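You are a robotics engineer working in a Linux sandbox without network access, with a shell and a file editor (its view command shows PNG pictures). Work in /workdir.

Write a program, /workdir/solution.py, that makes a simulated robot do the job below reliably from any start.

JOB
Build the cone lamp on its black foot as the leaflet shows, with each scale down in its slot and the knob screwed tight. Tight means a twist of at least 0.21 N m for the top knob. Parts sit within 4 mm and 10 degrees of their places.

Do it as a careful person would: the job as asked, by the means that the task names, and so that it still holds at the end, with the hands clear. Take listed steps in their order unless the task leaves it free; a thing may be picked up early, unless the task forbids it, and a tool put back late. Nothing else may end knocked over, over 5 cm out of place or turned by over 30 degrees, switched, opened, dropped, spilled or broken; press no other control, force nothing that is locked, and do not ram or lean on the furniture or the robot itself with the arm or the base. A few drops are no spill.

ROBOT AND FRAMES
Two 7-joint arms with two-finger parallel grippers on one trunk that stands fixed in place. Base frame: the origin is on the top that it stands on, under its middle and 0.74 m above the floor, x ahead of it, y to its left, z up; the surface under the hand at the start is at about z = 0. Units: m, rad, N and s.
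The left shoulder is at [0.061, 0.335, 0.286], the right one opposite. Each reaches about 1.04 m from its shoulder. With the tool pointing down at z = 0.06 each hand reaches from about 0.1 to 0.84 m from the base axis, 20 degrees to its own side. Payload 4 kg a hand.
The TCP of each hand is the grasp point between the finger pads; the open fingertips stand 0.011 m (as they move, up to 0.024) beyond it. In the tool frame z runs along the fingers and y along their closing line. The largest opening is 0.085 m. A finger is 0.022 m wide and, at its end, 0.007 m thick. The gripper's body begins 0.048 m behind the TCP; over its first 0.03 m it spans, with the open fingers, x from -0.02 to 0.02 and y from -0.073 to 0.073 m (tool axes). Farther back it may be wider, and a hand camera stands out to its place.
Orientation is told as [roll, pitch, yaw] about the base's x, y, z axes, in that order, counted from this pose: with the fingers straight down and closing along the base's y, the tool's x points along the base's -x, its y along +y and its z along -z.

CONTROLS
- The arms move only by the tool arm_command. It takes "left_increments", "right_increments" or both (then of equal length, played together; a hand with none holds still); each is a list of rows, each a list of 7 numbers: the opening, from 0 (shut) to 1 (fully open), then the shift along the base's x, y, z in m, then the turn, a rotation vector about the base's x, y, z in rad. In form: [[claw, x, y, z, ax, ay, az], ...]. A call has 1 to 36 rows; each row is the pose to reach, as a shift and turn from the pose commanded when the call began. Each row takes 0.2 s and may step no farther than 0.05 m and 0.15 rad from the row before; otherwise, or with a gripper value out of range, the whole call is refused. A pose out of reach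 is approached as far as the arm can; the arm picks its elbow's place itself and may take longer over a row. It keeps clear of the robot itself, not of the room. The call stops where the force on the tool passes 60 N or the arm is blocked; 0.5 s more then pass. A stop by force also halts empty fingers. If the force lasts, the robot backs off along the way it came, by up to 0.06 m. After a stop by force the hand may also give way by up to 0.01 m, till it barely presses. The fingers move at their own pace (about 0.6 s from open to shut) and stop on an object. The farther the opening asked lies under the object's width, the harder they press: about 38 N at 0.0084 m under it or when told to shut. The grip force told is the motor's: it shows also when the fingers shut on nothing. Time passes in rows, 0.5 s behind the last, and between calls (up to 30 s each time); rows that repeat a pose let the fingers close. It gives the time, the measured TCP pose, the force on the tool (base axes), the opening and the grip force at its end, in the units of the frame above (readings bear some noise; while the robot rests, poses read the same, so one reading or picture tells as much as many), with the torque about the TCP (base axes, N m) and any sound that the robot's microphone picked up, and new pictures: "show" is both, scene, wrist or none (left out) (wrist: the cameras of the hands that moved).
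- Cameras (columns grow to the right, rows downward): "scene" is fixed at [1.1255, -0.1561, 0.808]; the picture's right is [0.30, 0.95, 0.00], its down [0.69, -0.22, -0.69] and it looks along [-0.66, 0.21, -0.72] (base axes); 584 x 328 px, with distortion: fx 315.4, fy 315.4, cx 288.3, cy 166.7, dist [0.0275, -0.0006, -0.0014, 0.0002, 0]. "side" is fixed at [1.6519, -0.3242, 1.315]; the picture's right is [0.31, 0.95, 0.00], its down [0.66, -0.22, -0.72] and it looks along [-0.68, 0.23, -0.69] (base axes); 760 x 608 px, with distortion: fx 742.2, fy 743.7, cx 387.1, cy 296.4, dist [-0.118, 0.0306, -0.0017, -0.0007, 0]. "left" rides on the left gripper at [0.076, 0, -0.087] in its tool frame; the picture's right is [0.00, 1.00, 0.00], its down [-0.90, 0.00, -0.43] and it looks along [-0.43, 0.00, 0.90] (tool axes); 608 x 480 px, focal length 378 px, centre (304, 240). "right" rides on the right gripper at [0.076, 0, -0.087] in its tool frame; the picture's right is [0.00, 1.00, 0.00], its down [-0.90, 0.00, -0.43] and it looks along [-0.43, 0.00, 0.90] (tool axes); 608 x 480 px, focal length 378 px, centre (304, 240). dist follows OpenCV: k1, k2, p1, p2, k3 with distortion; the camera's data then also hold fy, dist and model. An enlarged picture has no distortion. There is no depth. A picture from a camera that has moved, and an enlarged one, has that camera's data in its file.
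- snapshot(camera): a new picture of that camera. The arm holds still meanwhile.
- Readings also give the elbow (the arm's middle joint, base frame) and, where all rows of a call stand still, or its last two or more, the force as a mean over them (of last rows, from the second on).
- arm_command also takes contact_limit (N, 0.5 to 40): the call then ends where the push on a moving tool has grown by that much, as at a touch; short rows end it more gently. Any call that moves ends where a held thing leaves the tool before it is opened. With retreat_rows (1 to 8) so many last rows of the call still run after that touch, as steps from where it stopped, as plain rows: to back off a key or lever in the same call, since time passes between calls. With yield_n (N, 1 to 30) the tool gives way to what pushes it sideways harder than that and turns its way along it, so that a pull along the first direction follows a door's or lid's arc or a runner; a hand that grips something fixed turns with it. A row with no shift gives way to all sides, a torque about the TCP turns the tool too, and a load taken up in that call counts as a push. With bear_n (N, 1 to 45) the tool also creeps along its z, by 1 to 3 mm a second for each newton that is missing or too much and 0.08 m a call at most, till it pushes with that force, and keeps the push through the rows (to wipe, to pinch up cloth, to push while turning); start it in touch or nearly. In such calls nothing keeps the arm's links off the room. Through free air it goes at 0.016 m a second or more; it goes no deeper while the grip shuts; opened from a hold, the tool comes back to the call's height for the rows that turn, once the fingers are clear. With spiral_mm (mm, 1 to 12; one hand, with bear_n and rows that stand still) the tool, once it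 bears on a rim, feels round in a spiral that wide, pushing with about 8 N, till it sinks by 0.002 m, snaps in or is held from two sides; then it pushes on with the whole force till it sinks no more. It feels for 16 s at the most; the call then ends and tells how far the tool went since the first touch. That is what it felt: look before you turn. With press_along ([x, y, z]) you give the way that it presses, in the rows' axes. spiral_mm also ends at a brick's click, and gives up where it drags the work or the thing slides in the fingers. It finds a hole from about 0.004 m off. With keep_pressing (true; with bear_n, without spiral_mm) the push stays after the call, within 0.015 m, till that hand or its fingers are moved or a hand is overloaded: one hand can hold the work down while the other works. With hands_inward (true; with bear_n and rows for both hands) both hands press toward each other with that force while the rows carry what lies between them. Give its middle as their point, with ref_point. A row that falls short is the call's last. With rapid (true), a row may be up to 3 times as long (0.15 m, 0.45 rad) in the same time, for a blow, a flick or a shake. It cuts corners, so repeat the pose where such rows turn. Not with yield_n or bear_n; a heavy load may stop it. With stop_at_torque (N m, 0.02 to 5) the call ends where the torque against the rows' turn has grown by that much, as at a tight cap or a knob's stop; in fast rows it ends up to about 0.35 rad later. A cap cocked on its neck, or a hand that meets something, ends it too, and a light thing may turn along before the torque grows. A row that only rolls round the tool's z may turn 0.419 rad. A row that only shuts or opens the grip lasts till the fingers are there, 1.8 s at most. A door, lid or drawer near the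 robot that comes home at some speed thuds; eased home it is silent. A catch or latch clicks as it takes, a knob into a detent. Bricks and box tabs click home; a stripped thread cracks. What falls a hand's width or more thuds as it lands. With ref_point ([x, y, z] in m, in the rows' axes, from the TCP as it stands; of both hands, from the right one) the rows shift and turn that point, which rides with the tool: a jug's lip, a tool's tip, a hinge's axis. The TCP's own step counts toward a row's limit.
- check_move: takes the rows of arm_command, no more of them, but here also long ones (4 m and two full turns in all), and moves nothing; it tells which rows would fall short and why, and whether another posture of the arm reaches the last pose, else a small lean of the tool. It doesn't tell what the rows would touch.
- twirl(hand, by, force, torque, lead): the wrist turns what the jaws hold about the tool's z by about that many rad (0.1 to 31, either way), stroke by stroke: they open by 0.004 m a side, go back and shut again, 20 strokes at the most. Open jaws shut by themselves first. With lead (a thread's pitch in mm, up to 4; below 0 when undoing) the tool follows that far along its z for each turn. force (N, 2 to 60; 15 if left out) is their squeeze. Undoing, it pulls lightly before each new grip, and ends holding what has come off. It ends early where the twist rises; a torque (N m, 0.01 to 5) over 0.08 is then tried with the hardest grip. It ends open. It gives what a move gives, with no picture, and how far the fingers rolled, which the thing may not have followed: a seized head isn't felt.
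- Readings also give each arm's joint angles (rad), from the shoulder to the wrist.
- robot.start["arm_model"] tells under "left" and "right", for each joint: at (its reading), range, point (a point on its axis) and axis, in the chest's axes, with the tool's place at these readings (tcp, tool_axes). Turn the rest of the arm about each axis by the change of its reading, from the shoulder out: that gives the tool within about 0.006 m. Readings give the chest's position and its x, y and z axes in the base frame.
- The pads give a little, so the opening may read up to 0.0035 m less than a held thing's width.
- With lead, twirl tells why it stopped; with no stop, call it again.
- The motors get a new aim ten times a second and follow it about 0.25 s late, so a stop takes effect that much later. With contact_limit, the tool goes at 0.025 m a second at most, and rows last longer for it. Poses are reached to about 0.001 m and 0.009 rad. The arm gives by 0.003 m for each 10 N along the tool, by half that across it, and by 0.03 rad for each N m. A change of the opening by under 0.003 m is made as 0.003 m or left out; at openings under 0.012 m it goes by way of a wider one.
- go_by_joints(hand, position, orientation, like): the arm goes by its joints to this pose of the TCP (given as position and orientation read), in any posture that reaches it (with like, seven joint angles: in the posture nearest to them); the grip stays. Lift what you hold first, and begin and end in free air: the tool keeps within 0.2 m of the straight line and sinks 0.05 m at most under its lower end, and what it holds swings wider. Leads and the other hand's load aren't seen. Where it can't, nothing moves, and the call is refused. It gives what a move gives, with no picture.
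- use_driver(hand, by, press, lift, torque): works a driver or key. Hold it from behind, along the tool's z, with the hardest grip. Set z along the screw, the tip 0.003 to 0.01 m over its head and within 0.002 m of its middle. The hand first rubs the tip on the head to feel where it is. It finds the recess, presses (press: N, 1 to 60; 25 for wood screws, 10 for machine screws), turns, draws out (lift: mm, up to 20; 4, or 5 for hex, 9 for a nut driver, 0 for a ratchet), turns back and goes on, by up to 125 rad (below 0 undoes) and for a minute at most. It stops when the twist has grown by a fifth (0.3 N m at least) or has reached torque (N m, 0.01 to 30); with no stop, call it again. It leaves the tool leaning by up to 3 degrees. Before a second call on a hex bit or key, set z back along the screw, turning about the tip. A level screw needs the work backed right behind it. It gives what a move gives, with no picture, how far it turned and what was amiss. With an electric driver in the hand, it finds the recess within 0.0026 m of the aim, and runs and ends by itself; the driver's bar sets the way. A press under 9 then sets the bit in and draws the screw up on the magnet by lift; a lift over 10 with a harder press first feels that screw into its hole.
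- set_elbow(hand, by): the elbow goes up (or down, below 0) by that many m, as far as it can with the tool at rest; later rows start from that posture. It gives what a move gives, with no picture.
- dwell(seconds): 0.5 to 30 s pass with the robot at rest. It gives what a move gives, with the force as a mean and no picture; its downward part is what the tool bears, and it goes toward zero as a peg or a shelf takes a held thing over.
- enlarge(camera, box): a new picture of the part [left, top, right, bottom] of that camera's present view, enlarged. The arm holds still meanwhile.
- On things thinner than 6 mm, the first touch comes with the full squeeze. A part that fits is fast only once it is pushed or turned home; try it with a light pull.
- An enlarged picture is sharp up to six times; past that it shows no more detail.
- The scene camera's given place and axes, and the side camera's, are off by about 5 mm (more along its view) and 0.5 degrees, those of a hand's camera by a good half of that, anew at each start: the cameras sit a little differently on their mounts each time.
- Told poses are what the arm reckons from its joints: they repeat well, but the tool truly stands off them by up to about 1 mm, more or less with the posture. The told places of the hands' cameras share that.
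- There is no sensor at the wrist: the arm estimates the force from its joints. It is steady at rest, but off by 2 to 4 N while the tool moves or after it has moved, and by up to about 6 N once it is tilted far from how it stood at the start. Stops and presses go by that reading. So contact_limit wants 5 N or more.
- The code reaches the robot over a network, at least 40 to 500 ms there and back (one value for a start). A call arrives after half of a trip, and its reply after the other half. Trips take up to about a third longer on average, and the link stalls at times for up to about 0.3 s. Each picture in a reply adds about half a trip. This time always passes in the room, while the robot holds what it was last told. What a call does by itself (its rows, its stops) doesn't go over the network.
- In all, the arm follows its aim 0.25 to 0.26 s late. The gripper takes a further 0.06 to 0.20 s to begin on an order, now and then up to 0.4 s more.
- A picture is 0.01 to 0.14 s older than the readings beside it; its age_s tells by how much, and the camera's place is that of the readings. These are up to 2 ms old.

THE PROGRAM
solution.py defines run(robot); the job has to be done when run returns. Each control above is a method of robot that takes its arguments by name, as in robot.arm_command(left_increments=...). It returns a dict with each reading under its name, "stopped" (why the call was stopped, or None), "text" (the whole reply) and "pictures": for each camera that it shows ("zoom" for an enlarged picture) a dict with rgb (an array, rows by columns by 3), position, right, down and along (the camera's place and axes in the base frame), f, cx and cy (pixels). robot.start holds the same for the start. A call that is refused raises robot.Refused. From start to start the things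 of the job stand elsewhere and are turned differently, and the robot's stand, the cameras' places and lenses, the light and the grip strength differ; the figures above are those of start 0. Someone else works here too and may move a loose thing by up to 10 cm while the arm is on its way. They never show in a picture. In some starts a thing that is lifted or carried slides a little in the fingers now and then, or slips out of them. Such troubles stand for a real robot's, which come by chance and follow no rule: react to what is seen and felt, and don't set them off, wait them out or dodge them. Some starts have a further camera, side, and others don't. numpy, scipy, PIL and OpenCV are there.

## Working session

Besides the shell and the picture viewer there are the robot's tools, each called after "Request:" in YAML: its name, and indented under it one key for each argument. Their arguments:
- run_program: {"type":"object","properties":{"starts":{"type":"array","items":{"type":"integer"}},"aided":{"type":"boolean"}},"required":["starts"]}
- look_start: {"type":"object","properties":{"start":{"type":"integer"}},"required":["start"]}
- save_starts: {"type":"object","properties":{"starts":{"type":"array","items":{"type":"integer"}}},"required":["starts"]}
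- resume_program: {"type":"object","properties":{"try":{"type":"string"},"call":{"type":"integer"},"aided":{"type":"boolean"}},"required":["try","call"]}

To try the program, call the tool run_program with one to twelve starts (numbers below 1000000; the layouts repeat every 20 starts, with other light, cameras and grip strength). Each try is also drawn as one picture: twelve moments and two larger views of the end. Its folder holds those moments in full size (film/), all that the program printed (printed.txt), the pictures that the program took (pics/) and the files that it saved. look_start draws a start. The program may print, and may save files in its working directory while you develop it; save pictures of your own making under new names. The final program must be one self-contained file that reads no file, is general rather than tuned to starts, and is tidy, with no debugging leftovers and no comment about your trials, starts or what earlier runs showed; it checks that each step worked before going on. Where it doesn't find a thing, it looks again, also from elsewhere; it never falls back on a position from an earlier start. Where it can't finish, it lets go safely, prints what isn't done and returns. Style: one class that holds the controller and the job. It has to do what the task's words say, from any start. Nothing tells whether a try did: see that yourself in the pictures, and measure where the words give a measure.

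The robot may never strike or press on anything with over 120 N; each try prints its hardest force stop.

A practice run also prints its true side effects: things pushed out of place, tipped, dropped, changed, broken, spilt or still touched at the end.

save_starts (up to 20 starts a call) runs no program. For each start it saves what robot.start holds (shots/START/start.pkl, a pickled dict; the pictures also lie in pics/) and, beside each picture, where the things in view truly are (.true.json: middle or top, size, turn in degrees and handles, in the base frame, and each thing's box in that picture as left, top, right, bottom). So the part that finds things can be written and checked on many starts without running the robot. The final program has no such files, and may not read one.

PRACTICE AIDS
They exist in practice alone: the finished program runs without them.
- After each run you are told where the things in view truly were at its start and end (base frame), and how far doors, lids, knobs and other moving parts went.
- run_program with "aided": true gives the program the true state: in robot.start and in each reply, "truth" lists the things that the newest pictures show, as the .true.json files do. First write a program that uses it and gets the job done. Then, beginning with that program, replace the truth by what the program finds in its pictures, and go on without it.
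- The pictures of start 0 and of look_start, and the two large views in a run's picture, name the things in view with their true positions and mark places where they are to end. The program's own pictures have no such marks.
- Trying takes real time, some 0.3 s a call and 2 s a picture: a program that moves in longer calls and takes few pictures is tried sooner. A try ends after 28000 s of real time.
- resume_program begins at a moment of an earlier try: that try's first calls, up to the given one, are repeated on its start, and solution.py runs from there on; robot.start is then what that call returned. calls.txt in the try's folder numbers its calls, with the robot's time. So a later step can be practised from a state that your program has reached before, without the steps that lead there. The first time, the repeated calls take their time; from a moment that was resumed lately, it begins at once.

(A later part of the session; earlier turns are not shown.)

```bash
cd /workdir && sed -n 1,480p src/e_job.py
```

```text
# ---------------------------------------------------------------- the controller and the job

WIDEST, PLAY, SAFE_HEIGHT = 85 * MM, 11 * MM, 0.25
OVERVIEWS = [(0, 0.33, 0.22, 170), (0, 0.56, 0.05, 140), (1, 0.66, -0.16, -170)]
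SECOND_VIEWS = [(1, 0.47, -0.15, -135), (0, 0.42, 0.12, 135), (0, 0.62, 0.2, 180), (1, 0.68, 0.0, -150)]
POST_VIEWS = [(135, -25, 0.52), (50, -25, 0.42), (135, -30, 0.39), (215, -30, 0.39), (270, -15, 0.39)]
MISSES = [(0, 0), (0, 0), (1.3, 0), (-1.3, 0), (0, 1.3), (0, -1.3)]
TOO_COSTLY, TWIST = 40, 0.35
RESTING = (0.01, 0.01, 0.005, 0.07, 0.07, 0.2)


class Lamp:
    """The controller and the job. A step that fails raises RuntimeError."""

    def __init__(self, robot):
        self.robot, self.readings = robot, dict(robot.start)
        self.hands = [Record(name=name, side=side, shoulder=np.array([0.0605, side * 0.3354, 0.2857]),
                             mount=pose(), opening=WIDEST, load=None, hold=None, grips=None)
                      for name, side in zip(HANDS, (1, -1))]
        for hand in self.hands:
            hand.aim, hand.trust = self.tcp(hand), 1
        self.things, self.kit, self.chance = [], pose(), np.random.default_rng(0)

    # ------------------------------------------------------------ moving

    def call(self, control, **arguments):
        reply = getattr(self.robot, control)(**arguments)
        self.readings.update(reply)
        for hand in self.hands:
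            if hand.load:
                hand.load.T = self.tcp(hand) @ hand.hold
        return reply

    def tcp(self, hand):
        T = pose(*self.readings[f"{hand.name}_position"])
        T[:3, :3] = Rotation.from_euler("xyz", self.readings[f"{hand.name}_orientation"]).as_matrix()
        return T @ tool()

    def width(self, hand):
        return self.readings[f"{hand.name}_opening"]

    def joints(self, hand):
        return self.readings[f"{hand.name}_joint angles"]

    def move(self, hand, poses, **options):
        """Plays poses and tells whether they ran to their end.

        Rows count from the commanded pose, which no reading tells: it is tracked here, and drawn
        toward the readings after moves through free air.
        """
        poses = np.concatenate([line(a, b, 0.041, 0.125) for a, b in zip([hand.aim, *poses], poses)])
        for chunk in np.array_split(poses, len(poses) // (37 if options else 17) + 1):
            turns = Rotation.from_matrix(chunk[:, :3, :3] @ hand.aim[:3, :3].T).as_rotvec()
            rows = np.c_[np.full(len(chunk), hand.opening / WIDEST), chunk[:, :3, 3] - hand.aim[:3, 3], turns]
            reply = self.call("arm_command", **{f"{hand.name}_increments": rows.tolist()}, **options)
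            miss = twist(inv(chunk[-1]) @ self.tcp(hand))
            if hand.load and ("left the tool" in (reply["stopped"] or "")
                              or self.width(hand) < hand.grips.width - 6 * MM):
                self.lose(hand)
            if reply["stopped"] or "bear_n" in options or norm(miss[:3]) > 8 * MM:
                hand.aim, hand.trust = self.tcp(hand), 1
                return False
            hand.trust = min(hand.trust + (not options), 8)
            hand.aim = chunk[-1] @ pose(*(miss * (not options) / hand.trust))
        return True

    def lose(self, hand):
        """Notes that the load has slipped out, and where it has most likely come to rest."""
        part, hand.load, hand.aim, hand.trust = hand.load, None, self.tcp(hand), 1
        below = [home for home in (part.origin, part.target) if home and norm((home.T - part.T)[:2, 3]) < 0.02]
        part.T = below[0].T if below else pose(z=MAT_TOP - carry(part.T, part.shape.cloud)[:, 2].min()) @ part.T
        part.seat, part.seen = self.foot if below and below[0].seat is self.foot else None, False
        raise RuntimeError(f"the {part.shape.name} slipped out of the fingers")

    def feel(self, hand, goal, limit=8, step=4 * MM):
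        """Goes straight to a pose unless something is touched on the way."""
        start, trust, way = hand.aim, hand.trust, goal[:3, 3] - hand.aim[:3, 3]
        arrived = self.move(hand, line(start, goal, step, 0.03), contact_limit=limit)
        if not arrived and "row's line" in (self.readings["stopped"] or ""):
            part = (hand.aim[:3, 3] - start[:3, 3]) @ way / max(way @ way, 1e-9)
            hand.aim, hand.trust = between(start, goal, part), trust
        return arrived

    def glide(self, hand, goal):
        """Goes slowly and straight to a pose nearby."""
        if not self.move(hand, line(hand.aim, goal, 0.012, 0.05)):
            raise RuntimeError(f"the {hand.name} hand was stopped on its way")

    def set_fingers(self, hand, opening):
        hand.opening, aim, trust = float(np.clip(opening, 0, WIDEST)), hand.aim, hand.trust
        if self.move(hand, np.array([aim, aim])):
            hand.aim, hand.trust = aim, trust

    def travel(self, hand, goal, opening=None):
        """Goes to a pose through free air, once the other hand is out of the way."""
        for other in self.hands:
            if other is not hand or abs(self.joints(hand)[2]) > (1.2 if hand.load else 0.8):
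                self.park(other)
        self.go(hand, goal, opening)

    def park(self, hand):
        """Takes a hand out of the way; an arm whose elbow has swung aside goes there by its joints."""
        position, yaw = [0.42, hand.side * 0.42, 0.4], hand.side * 170 * DEG
        if norm(position - hand.aim[:3, 3]) > 0.03 and abs(self.joints(hand)[2]) < 0.8:
            self.go(hand, pose(*position) @ tool(yaw))
        if abs(self.joints(hand)[2]) > 0.4:
            balls, tree = self.balls(hand, hand.opening), self.obstacles(hand.load)
            self.move(hand, self.risen(hand, hand.aim, balls, tree, 0.36)[None])
            with contextlib.suppress(self.robot.Refused):
                self.call("go_by_joints", hand=hand.name, position=position, orientation=[0, 0, yaw], like=ELBOW_UP)
                hand.aim, hand.trust = self.tcp(hand), 1
            if norm(position - hand.aim[:3, 3]) > 0.03:
                self.go(hand, pose(*position) @ tool(yaw))

    def go(self, hand, goal, opening=None):
        """Goes to a pose: straight if it is near, else over everything."""
        start, tree = hand.aim, self.obstacles(hand.load)
        opening = hand.opening if opening is None else opening
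        balls = [self.balls(hand, width) for width in (hand.opening, opening)]
        direct = np.concatenate([[start], line(start, goal, 0.015, 0.06)])
        efforts = self.effort(hand, direct, np.vstack(balls), tree)
        if len(direct) < 9 and efforts.max() <= min(efforts[[0, -1]].max(), 4) + 0.5:
            legs = [(direct[1:], opening)]
        else:
            first, last = (self.risen(hand, T, b, tree) for T, b in zip((start, goal), balls))
            legs = [(line(start, first, 0.03), hand.opening),
                    (np.concatenate([sweep(hand.shoulder, first, last), line(last, goal, 0.025)]), opening)]
        for poses, hand.opening in legs:
            if not self.move(hand, poses):
                raise RuntimeError(f"the {hand.name} hand was stopped on its way")

    def risen(self, hand, T, balls, tree, height=SAFE_HEIGHT):
        """The pose over T in which the hand and its load pass over everything."""
        outward = unit(np.r_[T[:2, 3] - hand.shoulder[:2], 0])
        choices = []
        for angle, shift in itertools.product((0, 10, -10, 20, 30, 40), (0, -0.05, 0.05)):
            top = pose(*(T[:3, 3] + shift * outward), *(np.cross(outward, (0, 0, 1)) * angle * DEG))
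            top[:3, :3] = top[:3, :3] @ T[:3, :3]
            top[2, 3] += max(height - (carry(top, balls[:, :3])[:, 2] - balls[:, 3]).min(), 0)
            efforts = self.effort(hand, line(T, top, 0.015, 0.06), balls, tree)
            choices.append((np.minimum(efforts, 100).sum() / 3 + abs(angle) / 20 + abs(shift) * 10, top))
        return min(choices, key=lambda choice: choice[0])[1]

    # ------------------------------------------------------------ room

    def floor(self, points):
        on_mat = (np.abs(carry(inv(self.kit), points)[..., :2]) < (0.42, 0.172)).all(-1)
        return MAT_TOP * on_mat

    def obstacles(self, without=None, scene=None):
        clouds = [carry(thing.T, thing.shape.cloud) for thing in scene or self.things if thing is not without]
        return cKDTree(np.concatenate([np.zeros((1, 3)), *clouds]), balanced_tree=False, compact_nodes=False)

    @staticmethod
    def balls(hand, opening):
        if not hand.load:
            return hand_balls(opening)
        points = carry(hand.hold, thinned(hand.load.shape.cloud, 8 * MM))
        return np.vstack([hand_balls(hand.grips.width), np.c_[points, np.tile([0, 6 * MM], (len(points), 1))]])

    def effort(self, hand, tools, balls, tree):
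        """For each tool pose, a cost for straining the arm and for coming close to things."""
        cost = strain(hand.shoulder, tools)
        tools = tools[np.isfinite(cost)]
        centres = np.concatenate([carry(tools, balls[:, :3]), arm_points(hand.shoulder, tools)], 1)
        balls = np.vstack([balls, ARM_BALLS])
        gaps = centres[..., 2] - self.floor(centres)
        for size in np.unique(balls[:, 3] + balls[:, 4]):
            alike = balls[:, 3] + balls[:, 4] == size
            gaps[:, alike] = np.minimum(gaps[:, alike], tree.query(centres[:, alike], distance_upper_bound=size)[0])
        cost[np.isfinite(cost)] += crowding(gaps - balls[:, 3], balls[:, 4])
        return cost

    def plans(self, part, goals, rise, grips=None, scene=None):
        """For each goal, the cheapest way to take a part and bring it down there from rise above."""
        grips = grips or part.shape.grips
        grasps, balls = part.T @ grips.tools, hand_balls(grips.width + PLAY)
        everything, others, there = self.obstacles(None, scene), self.obstacles(part, scene), self.obstacles(part)
        lifts = [(0, 0, 0.045)]
        if not part.seat:
            lifts += [-0.075 * unit(grasps[:, :3, 2] * (1, 1, 0)) + (0, 0, 0.012),
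                      0.06 * unit((0, 0, 0.2) - grasps[:, :3, 2]), 0.055 * unit(part.T[:3, 2] + (0, 0, 1.2))]
        lifts = [np.broadcast_to(lift, (len(grasps), 3)) for lift in lifts]
        stages = [(k / 9, 0) for k in range(10)] + [(1, k * 0.01) for k in range(1, 7)]
        ways = np.array([[k * lift + (0, 0, up) for k, up in stages] for lift in lifts])
        load = carry(part.T, thinned(part.shape.cloud, 8 * MM))
        gaps = others.query(load + ways[:, 2:, :, None], distance_upper_bound=5 * MM)[0].min((1, 3))
        scraping = np.where(gaps < 2.5 * MM, 20, gaps < 5 * MM) * (not part.seat) + np.sign(range(len(lifts)))[:, None]
        best = [Record(cost=np.inf) for _ in goals]
        for hand in self.hands:
            taking = self.effort(hand, pose(*np.moveaxis(ways[:, :10:3], -1, 0)) @ grasps, balls, everything).max(1)
            taking += scraping + grips.costs + 0.1 * np.abs(posture(hand.shoulder, grasps)[:, 0])
            fit = np.argsort(taking.min(0))[:50]
            tools = pose(z=np.array([0, 0.5, 1]) * rise)[:, None, None] @ goals[:, None] @ grips.tools[fit]
            totals = self.effort(hand, tools, balls, there).max(0) + taking.min(0)[fit]
            totals += 0.1 * np.abs(posture(hand.shoulder, tools[0])[..., 3:] - (0, 1.2, 0)).sum(-1)
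            for k, row in enumerate(totals):
                grip = fit[row.argmin()]
                if row.min() < best[k].cost:
                    best[k] = Record(cost=row.min(), hand=hand, grips=grips, grip=grips.tools[grip], index=k,
                                     lift=lifts[taking[:, grip].argmin()][grip])
        return best

    def plan(self, *arguments, **options):
        return min(self.plans(*arguments, **options), key=lambda plan: plan.cost)

    def crowd(self, part, over=-1):
        """All but a part as seen from above, with the shade to come, as far as it stands over a height."""
        points = self.obstacles(part, [*self.things, Record(shape=SHADE, T=self.foot.T)]).data[::3]
        return cKDTree(points[points[:, 2] > over, :2])

    def free_places(self, part):
        """Upright poses on the mat, well away from everything."""
        spots = self.kit @ spread(x=(0.22, 0.02), y=(0.12, 0.02))
        far = np.min([length(spots[:, :2, 3] - hand.shoulder[:2]) for hand in self.hands], 0)
        worth = np.minimum(self.crowd(part).query(spots[:, :2, 3])[0], 0.12) - 0.5 * np.maximum(far - 0.58, 0)
        best = spots[np.argsort(-worth)[:3], None] @ pose(z=MAT_TOP, rz=np.arange(12) * 30 * DEG)
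        return best.reshape(-1, 4, 4)

    def drags(self, part):
        """Ways to slide a part over the mat toward open space, hooked by a slot or pushed with the shut fingertips."""
        others, everything, crowd, balls = self.obstacles(part), self.obstacles(), self.crowd(part, 0.04), hand_balls(0)
        load = carry(part.T, thinned(part.shape.cloud, 8 * MM))
        middle, holes = load.mean(0), carry(part.T, part.slots.reshape(-1, 4, 4)[:, :3, 3])
        for yaw, hand, hooked in itertools.product(np.arange(24) * 15 * DEG, self.hands, {False, len(holes) > 0}):
            ways = np.outer(np.arange(13) * 0.02, pose(rz=yaw)[:3, 0])
            shifts = ways if hooked else ways[[0, *range(12)]]
            scraping = others.query(load + shifts[:, None], distance_upper_bound=0.01)[0].min(1) < 4 * MM
            barred = scraping & shifts.any(1) | (self.floor(middle + shifts + ways[[0, 2], None]) == 0).any(0)
            cramped = np.maximum(0.1 - crowd.query((middle + shifts)[:, :2])[0], 0)
            tools = hooks(holes[(holes - middle) @ ways[1] > 0], yaw) if hooked else pushers(load, yaw)
            ends = np.array([tools, pose(z=0.02) @ tools if hooked else tools @ pose(z=-0.05)])
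            entering = self.effort(hand, np.linspace(*ends, 3), balls, others if hooked else everything).max(0)
            fit = np.argsort(entering)[:30]
            sliding, leaving = self.effort(hand, pose(*ways.T)[:, None] @ ends[:, None, fit], balls, others)
            efforts = np.maximum.accumulate(np.maximum(sliding, entering[fit]) + 100 * barred[:, None])
            costs = 4 * np.maximum(efforts, leaving) + (not hooked) * (3 - np.cos(4 * (heading(tools[fit]) - yaw)))
            costs += (200 * cramped + 10 * length(ways) + 100 * (length(shifts) < 0.03))[:, None]
            far, k = np.unravel_index(costs.argmin(), costs.shape)
            yield Record(cost=costs.min(), hand=hand, hooked=hooked, ends=ends[:, fit[k]], way=ways[far])

    # ------------------------------------------------------------ looking

    def look(self, hand, *things, margin=12 * MM):
        """A picture from a hand's camera: all of it, or enlarged round some things."""
        if things:
            eye = Record(T=self.tcp(hand) @ CAMERA @ hand.mount, f=378.0, centre=np.array([304, 240]))
            pixels = project(eye, np.concatenate([carry(thing.T, thing.shape.cloud) for thing in things]))
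            border = margin * resolution(eye, things[0].T)
            low = np.clip(pixels.min(0) - border, 0, (508, 400))
            high = np.clip(pixels.max(0) + border, low + (100, 80), (608, 480))
            picture = self.call("enlarge", camera=hand.name, box=[int(v) for v in (*low, *high)])["pictures"]["zoom"]
        else:
            picture = self.call("snapshot", camera=hand.name)["pictures"][hand.name]
        told = pose(*picture["position"])
        told[:3, :3] = Rotation.from_matrix(np.c_[picture["right"], picture["down"], picture["along"]]).as_matrix()
        return Record(rgb=picture["rgb"], hand=hand, told=told, T=told @ hand.mount, f=picture["f"], slopes={},
                      centre=np.array([picture["cx"], picture["cy"]]) - 0.5,
                      root=cv2.GaussianBlur(np.sqrt(picture["rgb"].astype(np.float32) + 8), (0, 0), 0.8),
                      fingers=carry(self.tcp(hand), finger_faces(self.width(hand))))

    def station(self, hand, x, y, z, yaw, tilt=-25):
        """Puts a hand's camera at a place; with this tilt it looks straight down."""
        T = tool(yaw * DEG, tilt * DEG)
        self.travel(hand, pose(*((x, y, z) - (T @ CAMERA)[:3, 3])) @ T, WIDEST)

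    def overviews(self, stations):
        views = []
        for index, x, y, yaw in stations:
            self.station(self.hands[index], x, y, 0.52, yaw)
            views.append(self.look(self.hands[index]))
        return views

    def screens(self, *without):
        return faces_of(self.others(*without))

    def others(self, *without):
        return [thing for thing in self.things if not any(thing is w for w in without)]

    def add(self, shape, T, seat=None):
        self.things.append(Record(shape=shape, T=T, seat=seat, seen=True, origin=None, target=None,
                                  slots=np.array(getattr(shape, "slots", []))))
        return self.things[-1]

    def seated_on(self, base):
        return [thing for thing in self.things if thing.seat is base]

    def shift(self, base, change):
        """Notes that a thing has moved, and all that sits on it."""
        base.T = change @ base.T
        for thing in self.seated_on(base):
            self.shift(thing, change)

    def calibrate(self, hand):
        """Looks down the post from several sides, to find it and how the camera sits on the hand."""
        views = []
        for yaw, tilt, height in POST_VIEWS:
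            self.station(hand, *self.foot.T[:2, 3], height, hand.side * yaw, tilt)
            views.append(self.look(hand, self.foot))
        post, unknowns = self.foot.T, np.zeros(10)
        for reach, turn in ((0.012, 30 * DEG), (0.002, 0)):
            sightings = []
            for view, (shape, height, step) in itertools.product(views, ((FOOT_RIM, 0.0245, 1.5 * MM),
                                                                         (POST_TIP, HEX_TOP, 0.4 * MM))):
                view.T, tip = view.told @ hand.mount, shape is POST_TIP
                guesses = post @ spread(x=(reach, step), y=(reach, step), rz=(turn * tip, 10 * DEG))
                fit = locate(shape, post, [view], guesses, (0.01, 0.01, 0.01, 1e-4, 1e-4, 0.1 if tip else 1e-4), step)
                if fit.share > 0.4:
                    sightings.append(Record(seen=inv(view.T) @ fit.T @ pose(z=height), told=view.told, height=height,
                                            tip=tip, yaw=heading(inv(self.foot.T) @ fit.T)))
            if min(sum(s.tip == tip for s in sightings) for tip in (True, False)) < 3:
                raise RuntimeError("the post doesn't show clearly")
            unknowns[9] = np.angle(sum(np.exp(6j * s.yaw) for s in sightings if s.tip)) / 6
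            unknowns = least_squares(self.post_errors, unknowns, x_scale=1e-3, loss="soft_l1", args=(sightings,)).x
            hand.mount, post = pose(*unknowns[:6]), self.foot.T @ pose(*unknowns[6:9], rz=unknowns[9])
        self.foot.T = pose(*post[:2, 3], rz=heading(post))

    def post_errors(self, unknowns, sightings):
        mount, post = pose(*unknowns[:6]), self.foot.T @ pose(*unknowns[6:9], rz=unknowns[9])
        errors = [*(unknowns[:3] / (4 * MM)), *(unknowns[3:6] / 0.007), unknowns[8] / (0.3 * MM)]
        for s in sightings:
            due = inv(s.told @ mount) @ post @ pose(z=s.height)
            a, b = due[:3, 3], s.seen[:3, 3]
            errors += [*((unit(a) - unit(b)) * norm(a) / (0.2 * MM)),
                       wrap(6 * heading(inv(s.seen) @ due)) / 0.024 if s.tip else (norm(a) - norm(b)) / (0.5 * MM)]
        return errors

    def find(self, shape, views, level, give):
        """Searches the views for a shape, and new ones from elsewhere if they don't show it."""
        for stations in ([], SECOND_VIEWS[:2], SECOND_VIEWS[2:]):
            views += self.overviews(stations)
            fit = detect(shape, views, level, give, self.screens())
            if merit(fit) > (0.52 if hasattr(shape, "grips") else 0.4):
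                break
        if merit(fit) < 0.4:
            raise RuntimeError(f"the {shape.name} was not found")
        return fit.T

    def survey(self):
        """Finds the foot, the racks with their scales, and the loose parts."""
        self.things = []
        for hand in self.hands:
            self.park(hand)
        views = self.overviews(OVERVIEWS)
        rim = self.find(FOOT_RIM, views, MAT_TOP, (0.01, 0.01, 1e-3, 1e-4, 1e-4, 1e-4))
        self.foot = self.add(FOOT, pose(*rim[:2, 3]))
        for hand in self.hands[::-1]:
            self.calibrate(hand)
            self.station(hand, *self.foot.T[:2, 3], 0.52, hand.side * 135)
            views.append(self.look(hand))
        for view in views:
            view.T = view.told @ view.hand.mount
        self.racks, self.scales, give = [], [], (0.01, 0.01, 1e-3, 0.003, 0.003, 0.1)
        for shape, kind in zip(RACKS, SCALES):
            T = self.find(shape, views, RACK_TOP, give)
            T = max((refine(shape, T @ pose(y=y), views, give, 4 * MM, self.screens()) for y in (0, -0.1, 0.1)),
                    key=merit).T
            self.racks.append(self.add(shape.board, pose(*T[:2, 3], RACK_TOP, rz=heading(T))))
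            self.scales.append([self.add(kind, self.racks[-1].T @ slot, self.racks[-1]) for slot in shape.slots])
        along = unit(self.racks[0].T[:3, 3] - self.racks[1].T[:3, 3])
        self.kit = pose(*(self.racks[0].T[:2, 3] + self.racks[1].T[:2, 3]) / 2, rz=np.arctan2(along[1], along[0]))
        for fixture in (LEAFLET, PEG):
            self.add(fixture, self.kit)
        *self.rings, self.sleeve, self.knob = (self.add(shape, self.find(shape, views, MAT_TOP / 2, RESTING))
                                               for shape in (*RINGS, SLEEVE, KNOB))

    def inspect(self, hand, part):
        """Looks closely at a part, and tells whether it is about where it should be."""
        views, screens = [self.look(hand, part)], self.screens(part)
        if part.seat:
            fit = locate(part.shape, part.T, views, part.T @ spread(x=(4 * MM, MM), y=(4 * MM, MM)),
                         (0.003, 0.003, 0.0007, 0.02, 0.04, 0.03), MM, screens)
        else:
            guesses = spread(x=(6 * MM, 1.5 * MM), y=(6 * MM, 1.5 * MM), z=(6 * MM, 3 * MM)) @ part.T
            fit = locate(part.shape, part.T, views, guesses, RESTING, 1.5 * MM, screens)
        if merit(fit) < 0.35:
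            return False
        part.T = fit.T
        self.measure_turn(part, views[0])
        if part.seat and hasattr(part.seat.shape, "kind") and lean(fit.T) < 2 * DEG:
            slot = inv(part.seat.T) @ fit.T
            part.seat.slots[self.slot_of(part)] = pose(*slot[:2, 3], rz=heading(slot))
        return True

    def measure_turn(self, part, view):
        """Finds by a ring's slots whether it has turned about its own axis."""
        if len(part.slots):
            give, screens = (0.002, 0.002, 0.001, 0.01, 0.01, 0.02), self.screens(part)
            kept = refine(part.shape, part.T, [view], give, MM, screens)
            turned = locate(part.shape, part.T, [view], part.T @ spread(rz=(np.pi / len(part.slots), 0.02)), give,
                            1.5 * MM, screens)
            if turned.share > kept.share + 0.06:
                part.T = turned.T

    @staticmethod
    def slot_of(scale):
        return length((scale.seat.T @ scale.seat.slots - scale.T)[:, :3, 3]).argmin()

    def look_down(self, thing, height):
        """A whole picture from over a thing, taken with a free hand."""
        hand = min(self.hands, key=lambda hand: bool(hand.load) + norm(thing.T[:2, 3] - hand.shoulder[:2]))
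        x, y = thing.T[:2, 3] - hand.shoulder[:2]
        spot = hand.shoulder[:2] + unit(np.array([x, y])) * np.clip(np.hypot(x, y), 0.33, 0.65)
        self.station(hand, *spot, height, np.arctan2(-y, -x) / DEG)
        return self.look(hand)

    def look_round(self, point, *things):
        """Pictures of a point from four sides, as slanted as a hand can reach: whole, or enlarged round some things."""
        views, tree = [], self.obstacles()
        tilt, aside, distance = np.array(list(itertools.product((10, 0, -10, -20), (0.2, -0.2, 0.6), (0.4, 0.32)))).T
        for yaw in heading(self.kit) + np.arange(4) * np.pi / 2:
            eyes = tool(yaw + aside, tilt * DEG) @ CAMERA
            eyes[:, :3, 3] = point - distance[:, None] * eyes[:, :3, 2]
            tools, liking = eyes @ inv(CAMERA), tilt / 8 - 3 * np.abs(aside) + 10 * distance
            costs = np.array([self.effort(hand, tools, hand_balls(WIDEST), tree) - liking for hand in self.hands])
            index, best = np.unravel_index(costs.argmin(), costs.shape)
            if costs.min() < TOO_COSTLY:
                self.travel(self.hands[index], tools[best], WIDEST)
                views.append(self.look(self.hands[index], *things, margin=0.05))
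        return views

    def glimpses(self, part):
        """Fits of a part that may lie any way, the likeliest first, from ever more pictures."""
        perches = [part.T, *(home.T for home in (part.origin, part.target) if home)]
        views, screens = [self.look_down(part, 0.42)], self.screens(part)
        yield [detect(part.shape, views, MAT_TOP / 2, RESTING, screens)]
        views += self.look_round(np.r_[part.T[:2, 3], 0.06])
        for reach, stations in ((0.06, []), (0.06, []), (0.12, OVERVIEWS), (0.2, SECOND_VIEWS)):
            views += self.overviews(stations)
            fits = tumbled(part.shape, views, perches, reach, self.others(part), self.chance)
            yield sorted([*fits, detect(part.shape, views, MAT_TOP / 2, RESTING, screens)], key=weight, reverse=True)

    def proof(self, part, T):
        """How well close looks from several sides bear out a part's pose."""
        views = self.look_round(carry(T, part.shape.cloud).mean(0), Record(shape=part.shape, T=T))
        guesses = spread(x=(3 * MM, MM), y=(3 * MM, MM), z=(3 * MM, 1.5 * MM)) @ T
        fits = [locate(part.shape, T, [view], guesses, np.repeat([2 * MM, 0.05], 3), MM, self.screens(part))
                for view in views]
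        return sum(fit.share * fit.count for fit in fits) / (sum(fit.count for fit in fits) + 25)

    def search(self, part):
        """Finds a part that is not where it was; a scale that has fallen into a slot sits there."""
        if part.seat and self.follow(part.seat):
            return
        part.seat, part.seen, tried = None, False, []
        for fits in self.glimpses(part):
            fresh = (fit for fit in fits if weight(fit) > 0.27 and all(differ(part.shape, fit.T, T) for _, T in tried))
            for fit in itertools.islice(fresh, 2):
                tried.append((weight(fit) + self.proof(part, fit.T), fit.T))
                if tried[-1][0] > 0.85:
                    return self.found(part, fit.T)
        worth, T = max(tried, key=lambda trial: trial[0], default=(0, None))
        if worth < 0.62:
            raise RuntimeError(f"the {part.shape.name} was not found")
        self.found(part, T)

    def found(self, part, T):
        part.T, part.seen = T, True
        for base, slot in self.homes(part):
            if self.sits(part.T, base.T @ slot):
                part.T, part.seat = base.T @ slot, base

    @staticmethod
    def sits(T, place, distance=3 * MM, angle=6 * DEG):
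        error = twist(inv(place) @ T)
        return norm(error[:3]) < distance and norm(error[3:]) < angle

    def follow(self, stand):
        """Finds the foot or a rack anew, with all that sits on it, and tells whether it has moved."""
        while stand.seat:
            stand = stand.seat
        members = [stand, *self.seated_on(stand)]
        members += [scale for member in members[1:] for scale in self.seated_on(member)]
        whole = join(*(moved(inv(stand.T) @ member.T, member.shape) for member in members), name=stand.shape.name)
        guesses = stand.T @ spread(x=(0.11, 5 * MM), y=(0.11, 5 * MM), rz=(0.5, 0.05))
        fit = locate(whole, stand.T, [self.look_down(stand, 0.52)], guesses, (0.01, 0.01, 1e-4, 1e-4, 1e-4, 0.05),
                     4 * MM, self.screens(*members))
        if merit(fit) < 0.35:
```

```bash
cd /workdir && sed -n 481,950p src/e_job.py
```

```text
            raise RuntimeError(f"the {stand.shape.name} was not found")
        change = inv(stand.T) @ fit.T
        self.shift(stand, fit.T @ inv(stand.T))
        return norm(change[:2, 3]) + 0.1 * abs(heading(change)) > 3 * MM

    def check_lamp(self, hand, *things, turn=0.0):
        """Finds the lamp's axis by its topmost part, and that part's yaw if it may have turned."""
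        top = [self.foot, *self.seated_on(self.foot)][-1]
        view, scales = self.look(hand, top, *things, margin=8 * MM), self.seated_on(top)
        if hasattr(top.shape, "slots"):
            heads = (moved(top.slots[self.slot_of(scale)], HEAD) for scale in scales)
            shape = join(top.shape, *heads, name=top.shape.name)
        else:
            tip = moved(inv(top.T) @ self.foot.T, POST_TIP)
            shape = join(FOOT_RIM if top is self.foot else top.shape, tip, name=top.shape.name)
        guesses = top.T @ spread(x=(3 * MM, MM), y=(3 * MM, MM), rz=(turn, 0.02))
        fit = locate(shape, top.T, [view], guesses, (0.002, 0.002, 0.0004, 0.002, 0.002, turn / 2 + 0.004), MM,
                     self.screens(top))
        if merit(fit) < 0.18:
            return None
        self.shift(self.foot, pose(*(fit.T - top.T)[:2, 3]))
        self.shift(top, pose(*fit.T[:3, 3], rz=heading(fit.T)) @ inv(top.T) if top.seat else pose())
        return view

    def measure_hold(self, hand, view):
        """Finds how the load sits in the fingers now."""
        part, tcp = hand.load, self.tcp(hand)
        pads = pose(z=fingertip(hand.grips.width) - 6 * MM)
        shape, T, screens = moved(inv(pads) @ hand.hold, part.shape), tcp @ pads, self.screens(part)
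        fit = refine(shape, T, [view], (0.0005, 0.0007, 0.0005, 0.01, 0.02, 0.01), 1.5 * MM, screens)
        sunk = pose(z=np.array([0, -8, -16]) * MM)[:, None] @ T
        for swing in (0.3, 1.1):
            guesses = (sunk @ spread(x=(6 * MM, MM), z=(6 * MM, 2 * MM), ry=(swing, 0.03))).reshape(-1, 4, 4)
            slid = locate(shape, T, [view], guesses, (0.003, 0.001, 0.003, 0.02, 0.1, 0.02), MM, screens)
            fit = slid if slid.share > fit.share + 0.12 else fit
            if merit(fit) > 0.35:
                break
        if merit(fit) < 0.3:
            raise RuntimeError(f"the {part.shape.name} doesn't show in the fingers")
        part.T = fit.T @ inv(pads) @ hand.hold
        self.measure_turn(part, view)
        hand.hold = inv(tcp) @ part.T

    # ------------------------------------------------------------ handling

    def take(self, part, goals, rise, grips=None):
        """Picks a part up in a way that suits one of the goals, and gives that plan."""
        plan = self.seize(part, goals, rise, grips)
        self.feel(plan.hand, pose(*(0.27 * plan.lift)) @ plan.hand.aim, 30)
        self.glide(plan.hand, pose(*plan.lift) @ part.origin.T @ plan.grip)
        return plan

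    def seize(self, part, goals, rise, grips):
        for looks in range(6):
            plan = self.plan(part, goals, rise, grips)
            if plan.cost > TOO_COSTLY:
                if not looks:
                    self.search(part)
                raise RuntimeError(f"there is no way to bring the {part.shape.name} to its place")
            hand, lift, expected = plan.hand, pose(*plan.lift), part.T
            self.travel(hand, lift @ part.T @ plan.grip, plan.grips.width + PLAY)
            if not self.inspect(hand, part):
                self.search(part)
            elif self.sits(part.T, expected, 8 * MM, 9 * DEG) and self.grasp(hand, part, plan.grips, plan.grip, lift):
                return plan
        raise RuntimeError(f"the {part.shape.name} could not be taken")

    def grasp(self, hand, part, grips, grip, lift):
        """Goes in and shuts the fingers; draws back if the part is not between them."""
        goal = part.T @ grip
        self.glide(hand, lift @ goal)
        self.feel(hand, goal)
        if norm(self.tcp(hand)[:3, 3] - goal[:3, 3]) < 4 * MM:
            self.set_fingers(hand, grips.width - 10 * MM)
            if -4.5 * MM < self.width(hand) - grips.width < 2 * MM:
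                hand.load, hand.hold, hand.grips = part, inv(self.tcp(hand)) @ part.T, grips
                part.origin, part.target, part.seat = Record(T=part.T, seat=part.seat), None, None
                return True
        self.set_fingers(hand, grips.width + PLAY)
        self.glide(hand, lift @ goal)
        return False

    def release(self, hand, seat):
        """Eases off, lets go and draws back."""
        self.feel(hand, pose(z=self.tcp(hand)[2, 3] - hand.aim[2, 3]) @ hand.aim, 30)
        hand.load.seat, hand.load = seat, None
        self.set_fingers(hand, hand.grips.width + PLAY)
        self.feel(hand, pose(z=15 * MM) @ hand.aim, 15)
        self.glide(hand, pose(z=0.035) @ hand.aim)

    def lower(self, hand, goal, entry):
        """Brings the load down through a mouth that it meets at entry above its goal.

        Where it binds, the hand follows the way it is pushed aside. Tells whether it is home.
        """
        final, height = goal @ inv(hand.hold), entry
        self.glide(hand, pose(z=entry + 3 * MM) @ final)
        for depth, step in ((entry - 7 * MM, 1.5 * MM), (3 * MM, 4 * MM), (-2.5 * MM, 1.5 * MM)):
            stalls = 0
            while height > depth + 1.5 * MM:
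                self.feel(hand, pose(z=depth) @ final, 9, step)
                before, height = height, hand.load.T[2, 3] - goal[2, 3]
                if height < max(depth, 0.5 * MM) + 1.8 * MM:
                    break
                stalls += height > before - 0.5 * MM
                if stalls > 2 or height > entry - 0.5 * MM:
                    return False
                final = pose(*(self.tcp(hand) - hand.aim)[:2, 3]) @ final
        return True

    def hover(self, hand, base, place, rise):
        """Holds the load over its place, with both freshly measured, and gives that place's pose."""
        for _ in range(3):
            over = pose(z=rise) @ base.T @ place @ inv(hand.hold)
            if base is self.foot:
                back, side = -unit(over[:3, 0] * (1, 1, 0)), over[:3, 1]
                over = min((pose(*(0.08 * (back + k * side))) @ over for k in (1, -1)),
                           key=lambda T: strain(hand.shoulder, T))
            self.travel(hand, over)
            if base.seat or base is self.foot:
                view = self.check_lamp(hand, hand.load)
            else:
                view = self.look(hand, hand.load)
            if view:
                self.measure_hold(hand, self.look(hand, hand.load) if base is self.foot else view)
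                tools = pose(z=np.array([0, rise])) @ base.T @ place @ inv(hand.hold)
                if self.effort(hand, tools, hand_balls(hand.grips.width), self.obstacles(hand.load)).max() > TOO_COSTLY:
                    raise RuntimeError(f"the {hand.load.shape.name} has slid too far in the fingers")
                self.glide(hand, tools[1])
                hand.load.target = Record(T=base.T @ place, seat=base)
                return base.T @ place
            self.follow(base)
        raise RuntimeError("the lamp doesn't show clearly")

    def put(self, hand, base, place, entry, rise):
        """Fits the load to a place on a thing and lets go; after a miss it looks again and aims aside."""
        part = hand.load
        for aside in MISSES:
            goal = self.hover(hand, base, place, rise)
            if self.lower(hand, pose(*(goal[:3, :2] @ aside * MM)) @ goal, entry):
                self.release(hand, base)
                part.T = pose(z=part.T[2, 3] - goal[2, 3]) @ goal
                return
            self.feel(hand, pose(z=goal[2, 3] + rise - part.T[2, 3]) @ hand.aim, 30)
        raise RuntimeError(f"the {part.shape.name} doesn't go in")

    def ease(self, hand, goals):
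        """For each goal, the cost of bringing the load down there as it is held, and of letting go."""
        tools = pose(z=np.array([0, 0.02]))[:, None] @ goals @ inv(hand.hold)
        return self.effort(hand, tools, hand_balls(hand.grips.width + PLAY), self.obstacles(hand.load)).max(0)

    def set_down(self, hand, places):
        """Stands the load on the table, in the best of some places."""
        costs = self.ease(hand, places)
        if costs.min() > TOO_COSTLY:
            return self.lay_down(hand)
        goal = places[costs.argmin()]
        self.travel(hand, pose(z=0.03) @ goal @ inv(hand.hold))
        self.measure_hold(hand, self.look(hand, hand.load))
        self.glide(hand, pose(z=0.012) @ goal @ inv(hand.hold))
        self.feel(hand, pose(z=-3 * MM) @ goal @ inv(hand.hold), 7, 1.5 * MM)
        self.release(hand, None)

    def lay_down(self, hand):
        """Lowers the load on to a free piece of the mat however it is held, and lets go."""
        part = hand.load
        overs = pose(*(self.free_places(part)[::12] - part.T)[:, :2, 3].T) @ hand.aim
        overs[:, 2, 3] += MAT_TOP + 0.03 - carry(part.T, part.shape.cloud)[:, 2].min()
        overs = (pose(z=np.arange(6) * 0.03)[:, None] @ overs).reshape(-1, 4, 4)
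        over = overs[np.argmin(self.ease(hand, overs @ hand.hold) + 100 * overs[:, 2, 3])]
        self.travel(hand, over)
        self.feel(hand, pose(z=-0.06) @ over)
        self.release(hand, None)

    def vacant(self, base):
        return np.delete(base.slots, [self.slot_of(scale) for scale in self.seated_on(base)], axis=0)

    def homes(self, part):
        """The vacant slots for a scale, in the racks and in its ring, each with the thing that has it."""
        rings = [ring for ring, kind in zip(self.rings, SCALES) if kind is part.shape]
        return [(base, slot) for base in (*self.racks, *rings) if rings for slot in self.vacant(base)]

    def stow(self, hand):
        """Frees a hand: a scale goes into a vacant slot, in a rack if it can, and anything else on to the table."""
        part, homes = hand.load, self.homes(hand.load)
        if not homes:
            return self.set_down(hand, np.array([part.origin.T, *self.free_places(part)]))
        costs = self.ease(hand, np.array([base.T @ slot for base, slot in homes]))
        if costs.min() > TOO_COSTLY:
            return self.lay_down(hand)
        self.put(hand, *homes[np.argmin(costs + [8 * bool(base.seat) for base, _ in homes])], TAB, 0.02)

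    def set_aside(self, part):
        """Brings a part toward a free piece of the mat: by standing it there, from hand to hand, or by sliding it."""
        places = self.free_places(part)
        cost = self.plan(part, places, 0.03).cost
        if cost > TOO_COSTLY and self.makeshift(part):
            self.set_down(self.hand_over(part), places)
        elif cost < 10 or not self.drag(part):
            self.set_down(self.take(part, places, 0.03).hand, places)

    def drag(self, part):
        """Slides a part to where it is easier to take, and tells whether there is such a way."""
        best, before = min(self.drags(part), key=lambda choice: choice.cost), part.T
        if best.cost > TOO_COSTLY:
            return False
        hand, part.seen = best.hand, False
        self.travel(hand, best.ends[1], 0)
        if not best.hooked or self.inspect(hand, part):
            start, clear = pose(*(part.T - before)[:2, 3]) @ best.ends
            self.glide(hand, clear)
            touched = not self.feel(hand, pose(z=-0.01 * best.hooked) @ start, 7 if best.hooked else 12, 2 * MM)
            if touched == best.hooked:
                start = pose(z=-1.5 * MM * best.hooked) @ hand.aim
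                self.glide(hand, start)
                self.feel(hand, pose(*best.way) @ start, 14)
                clear, part.T = pose(*(hand.aim - start)[:2, 3]) @ (clear, part.T)
            self.glide(hand, clear)
        return True

    def makeshift(self, part):
        """The kind of makeshift by which a part is best taken, if any, with room for the other hand in its costs."""
        plans = [Record(cost=TOO_COSTLY, grips=None)]
        for kind in getattr(part.shape, "makeshifts", []):
            grips = part.shape.passing_grips
            room = np.min([clash(kind.tools, kind.width + PLAY, T, grips.width + PLAY) for T in grips.tools], 0)
            kind = Record(tools=kind.tools, width=kind.width, costs=kind.costs + room)
            plans.append(self.plan(part, part.T[None], 0.03, kind))
        return min(plans, key=lambda plan: plan.cost).grips

    def meeting(self, giver, taker):
        """The giver's pose and the taker's grip with which the load passes best from hand to hand."""
        grips, tree = giver.load.shape.passing_grips, self.obstacles(giver.load)
        poses = pose(0.42, 0, 0.42) @ any_way(self.chance, 4000)
        giving, taking = poses[:, None] @ inv(giver.hold), poses[:, None] @ grips.tools
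        costs = grips.costs + clash(grips.tools, grips.width + PLAY, inv(giver.hold), giver.grips.width + PLAY)
        for hand, tools, width in ((giver, giving, giver.grips.width), (taker, taking, grips.width)):
            costs = costs + self.effort(hand, tools, hand_balls(width), tree)
            costs += strain(hand.shoulder, tools @ pose(z=-0.11)) + 4 * tools[..., 1:3, 2] @ (hand.side, 0.5)
        if costs.min() > TOO_COSTLY:
            raise RuntimeError(f"the hands can't pass the {giver.load.shape.name} to each other")
        best, grip = np.unravel_index(costs.argmin(), costs.shape)
        return giving[best, 0], grips.tools[grip]

    def hand_over(self, part):
        """Takes a part by a makeshift and passes it to the other hand, which it gives."""
        plan = self.take(part, part.T[None], 0.03, self.makeshift(part))
        giver, taker = sorted(self.hands, key=lambda hand: hand is not plan.hand)
        giving, grip = self.meeting(giver, taker)
        self.travel(giver, giving)
        with contextlib.suppress(RuntimeError):
            self.measure_hold(giver, self.look(giver, part))
        grips, origin = part.shape.passing_grips, part.origin
        for distance in (0.11, 0.045):
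            lift = pose(*(-distance * (part.T @ grip)[:3, 2]))
            self.go(taker, lift @ part.T @ grip, grips.width + PLAY)
            if not self.inspect(taker, part):
                raise RuntimeError(f"the {part.shape.name} doesn't show in the fingers")
            giver.hold = inv(self.tcp(giver)) @ part.T
        if not self.grasp(taker, part, grips, grip, lift):
            raise RuntimeError(f"the {part.shape.name} could not be handed over")
        giver.load, part.origin = None, origin
        self.set_fingers(giver, giver.grips.width + PLAY)
        self.glide(giver, giver.aim @ pose(z=-0.11))
        return taker

    def recover(self):
        """Empties the hands."""
        for hand in self.hands:
            with contextlib.suppress(RuntimeError):
                if hand.load:
                    self.stow(hand)
            if hand.load:
                self.lay_down(hand)

    def attempt(self, step, *arguments):
        """Runs a step, and begins it anew where it went wrong."""
        for tries_left in reversed(range(8)):
            try:
                self.recover()
                return step(*arguments)
            except (RuntimeError, self.robot.Refused) as trouble:
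                if not tries_left:
                    raise
                print(f"Trying again: {trouble}.")

    # ------------------------------------------------------------ the steps of the leaflet

    def make_reachable(self, part, goals, rise, limit=TOO_COSTLY, scene=None):
        for bound in (limit, limit, limit, TOO_COSTLY, TOO_COSTLY):
            if not part.seen:
                self.search(part)
            if self.plan(part, goals, rise, scene=scene).cost < bound:
                return
            self.set_aside(part)

    def thread(self, part):
        """Puts the sleeve or a ring on the post, down to what is there already."""
        height = FOOT_TOP + sum(below.shape.height for below in self.seated_on(self.foot) if below is not part)
        places = pose(z=height, rz=np.arange(30, 390, 60 if part.shape.fold else 15) * DEG)
        if part.shape is SLEEVE:
            places = np.concatenate([places, places @ pose(z=SLEEVE.height, rx=np.pi)])
        if part.shape.fold == 3:  # the leaflet has one small scale pointing to its reader's right
            places = places[np.cos(3 * heading(inv(self.kit) @ self.foot.T @ places)) < 0.1]
        if part.seat is not self.foot:
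            rise = POST_TOP + 0.014 - height
            self.make_reachable(part, self.foot.T @ places, rise)
            plan = self.take(part, self.foot.T @ places, rise)
            self.put(plan.hand, self.foot, places[plan.index], HEX_TOP - height, rise)
        part.T = pose(*self.foot.T[:2, 3], height, rz=heading(part.T))
        self.things.sort(key=lambda thing: thing is part)
        hand = self.nearest_hand(part)
        self.set_fingers(hand, WIDEST)
        if not self.check_lamp(hand, turn=0.1 * bool(part.shape.fold)):
            part.seat, part.seen = None, False
            raise RuntimeError(f"the {part.shape.name} doesn't show on the post")

    def nearest_hand(self, thing):
        return min(self.hands, key=lambda hand: norm((hand.aim - thing.T)[:3, 3]))

    def clear_round_foot(self):
        """Moves the loose parts to which the scales would bar the way."""
        goals = self.foot.T @ pose(z=POST_TOP, rz=np.arange(12) * 30 * DEG)
        later = [thing for thing in self.things if thing is not self.sleeve and thing is not self.rings[0]]
        for part in (*self.rings[1:], self.knob):
            self.make_reachable(part, goals, 0.01, 5, [*later, Record(shape=SHADE, T=self.foot.T)])

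    def insert_scale(self, ring, scales):
        """Brings the next scale to a slot of its ring; one that can't go there is put into a better place first."""
        waiting, slots = [scale for scale in scales if scale.seat is not ring], self.vacant(ring)
        for scale in waiting:
            if not scale.seat:
                return self.retrieve(scale)
        if not waiting:
            return
        costs = np.minimum([[plan.cost for plan in self.plans(scale, ring.T @ slots, 0.02)] for scale in waiting], 100)
        k, slot = min(zip(*linear_sum_assignment(costs)), key=lambda pair: costs[pair])
        scale = waiting[k]
        if costs[k, slot] > TOO_COSTLY:
            return self.move_up(scale, ring.T @ slots[slot])
        hand = self.take(scale, ring.T @ slots[[slot]], 0.02).hand
        self.put(hand, ring, slots[slot], TAB, 0.02)
        self.set_fingers(hand, WIDEST)
        if not self.confirm(scale, self.check_lamp(hand, scale, turn=0.08) or self.look(hand, scale)):
            raise RuntimeError(f"a {scale.shape.name} doesn't sit in its slot")

    def move_up(self, scale, goal):
        """Puts a scale into a rack's slot from which it can be brought to its goal."""
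        homes = [(base, slot) for base, slot in self.homes(scale) if not base.seat]
        if not homes:
            raise RuntimeError(f"there is no way to bring the {scale.shape.name} to its place")
        places = np.array([rack.T @ slot for rack, slot in homes])
        onward = [self.plan(Record(shape=scale.shape, T=T, seat=scale.seat), goal[None], 0.02).cost for T in places]
        best = np.argmin(np.add(onward, [plan.cost for plan in self.plans(scale, places, 0.02)]))
        self.put(self.take(scale, places[[best]], 0.02).hand, *homes[best], TAB, 0.02)

    def retrieve(self, scale):
        """Finds a fallen scale and puts it into a vacant slot; where its head is out of reach it changes hands."""
        self.search(scale)
        if scale.seat:
            return
        for base, slot in self.homes(scale):
            if base.seat and self.sits(scale.T, base.T @ slot, 8.5 * MM, 25 * DEG):
                return self.straighten(scale, base, slot)
        goals, grips = np.array([base.T @ slot for base, slot in self.homes(scale)]), scale.shape.steep_grips
        if self.plan(scale, goals, 0.02, grips).cost < TOO_COSTLY:
            self.stow(self.take(scale, goals, 0.02, grips).hand)
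        elif self.makeshift(scale):
            self.stow(self.hand_over(scale))
        elif not self.drag(scale):
            raise RuntimeError(f"there is no way to take the fallen {scale.shape.name}")

    def straighten(self, scale, ring, slot):
        """Pushes a scale home that stands cocked in a slot; a pull would take the ring along."""
        goal = ring.T @ slot
        hand = self.seize(scale, goal[None], 0.02, scale.shape.steep_grips).hand
        for height in (scale.T[2, 3] - goal[2, 3], -2.5 * MM):
            self.feel(hand, pose(z=height) @ goal @ inv(hand.hold), 9, 1.5 * MM)
        self.release(hand, ring)

    def confirm(self, scale, view):
        """Tells whether a scale shows down in its slot; if it doesn't, it counts as loose."""
        slot = scale.seat.T @ scale.seat.slots[self.slot_of(scale)]
        fit = refine(scale.shape, slot, [view], (0.001, 0.001, 0.003, 0.03, 0.05, 0.03), 2 * MM, self.screens(scale))
        scale.T = fit.T
        if merit(fit) < 0.3 or not self.sits(fit.T, slot):
            scale.seat = None
        return bool(scale.seat)

    def review(self, ring):
        """Looks at a full ring from above, and tells whether all its scales sit in their slots."""
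        hand, scales = self.nearest_hand(ring), self.seated_on(ring)
        self.station(hand, *ring.T[:2, 3], 0.42, hand.side * 135)
        if not self.check_lamp(hand, turn=0.08):
            self.follow(ring)
        view = self.look(hand, *scales)
        return all([self.confirm(scale, view) for scale in scales])

    def fill(self, tier):
        """Brings scales to a ring until all its slots are seen to hold one."""
        ring, scales = self.rings[tier], self.scales[tier]
        for _ in range(3 * len(scales) + 3):
            if len(self.vacant(ring)):
                self.attempt(self.insert_scale, ring, scales)
            elif self.attempt(self.review, ring):
                return
        raise RuntimeError(f"not all {scales[0].shape.name}s sit in their slots")

    def set_knob(self):
        """Slips the knob over the stud, down to where the thread begins."""
        places, rise = pose(z=THREAD_TOP, rz=np.arange(16) * 22.5 * DEG), POST_TOP + 0.014 - THREAD_TOP
        self.make_reachable(self.knob, self.foot.T @ places, rise)
        plan = self.take(self.knob, self.foot.T @ places, rise)
        hand = plan.hand
        for _ in range(4):
            final = self.hover(hand, self.foot, places[plan.index], rise) @ inv(hand.hold)
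            self.glide(hand, pose(z=rise - 0.011) @ final)
            self.feel(hand, pose(z=-2 * MM) @ final, 7, 2 * MM)
            if self.knob.T[2, 3] > THREAD_TOP + 3 * MM:
                self.move(hand, np.array([hand.aim] * 3), bear_n=8, spiral_mm=3, press_along=[0, 0, -1])
            if self.knob.T[2, 3] < THREAD_TOP + 3 * MM:
                return self.release(hand, self.foot)
            self.feel(hand, pose(z=rise) @ final, 30)
        raise RuntimeError("the knob doesn't go over the stud")

    def tighten_knob(self):
        """Turns the knob down until it is seen on its seat and has taken the twist."""
        grips, tight = KNOB.turning_grips, False
        for _ in range(8):
            self.knob.T = pose(*self.knob.T[:3, 3], rz=heading(self.knob.T))
            plan = self.plan(self.knob, self.knob.T[None], 0.03, grips)
            hand, grip = plan.hand, pose(rz=heading(self.knob.T)) @ plan.grip
            self.travel(hand, pose(z=0.03) @ self.knob.T @ plan.grip, grips.width + PLAY)
            if not self.inspect(hand, self.knob):
                self.follow(self.foot)
                continue
            if tight and self.knob.T[2, 3] < HEX_TOP + 2 * MM:
                return
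            self.glide(hand, pose(*self.knob.T[:3, 3]) @ grip)
            reply = self.call("twirl", hand=hand.name, by=25, torque=TWIST, lead=1)
            tight = "torque asked for" in (reply["stopped"] or "")
            hand.aim, hand.trust, hand.opening = self.tcp(hand), 1, max(self.width(hand), grips.width + PLAY)
            self.knob.T[2, 3] = max(hand.aim[2, 3] - grip[2, 3], HEX_TOP)
            self.glide(hand, pose(z=0.03) @ hand.aim @ pose(rz=-0.2 * hand.side * self.joints(hand)[6]))
        raise RuntimeError("the knob is not tight")

    def build(self):
        """Does the job; where it can't go on, it lets go and tells what is left."""
        steps = [("finding the parts", partial(self.attempt, self.survey)),
                 ("making room", partial(self.attempt, self.clear_round_foot)),
                 ("the sleeve", lambda: self.attempt(self.thread, self.sleeve))]
        for tier, (plate, kind) in enumerate(zip(RINGS, SCALES)):
            steps += [(f"the {plate.name}", lambda tier=tier: self.attempt(self.thread, self.rings[tier])),
                      (f"the {kind.name}s", partial(self.fill, tier))]
        steps += [("the knob", partial(self.attempt, self.set_knob)),
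                  ("tightening the knob", partial(self.attempt, self.tighten_knob))]
        try:
            while steps:
                steps[0][1]()
                steps.pop(0)
            print("The lamp is built and the knob is tight.")
        except (RuntimeError, self.robot.Refused) as trouble:
            print(f"Stopping: {trouble}. Not done: {', '.join(name for name, _ in steps)}.")
        self.withdraw()

    def withdraw(self):
        """Leaves both hands empty and clear of everything."""
        for step in (self.recover, *(partial(self.park, hand) for hand in self.hands)):
            with contextlib.suppress(RuntimeError, self.robot.Refused):
                step()
```

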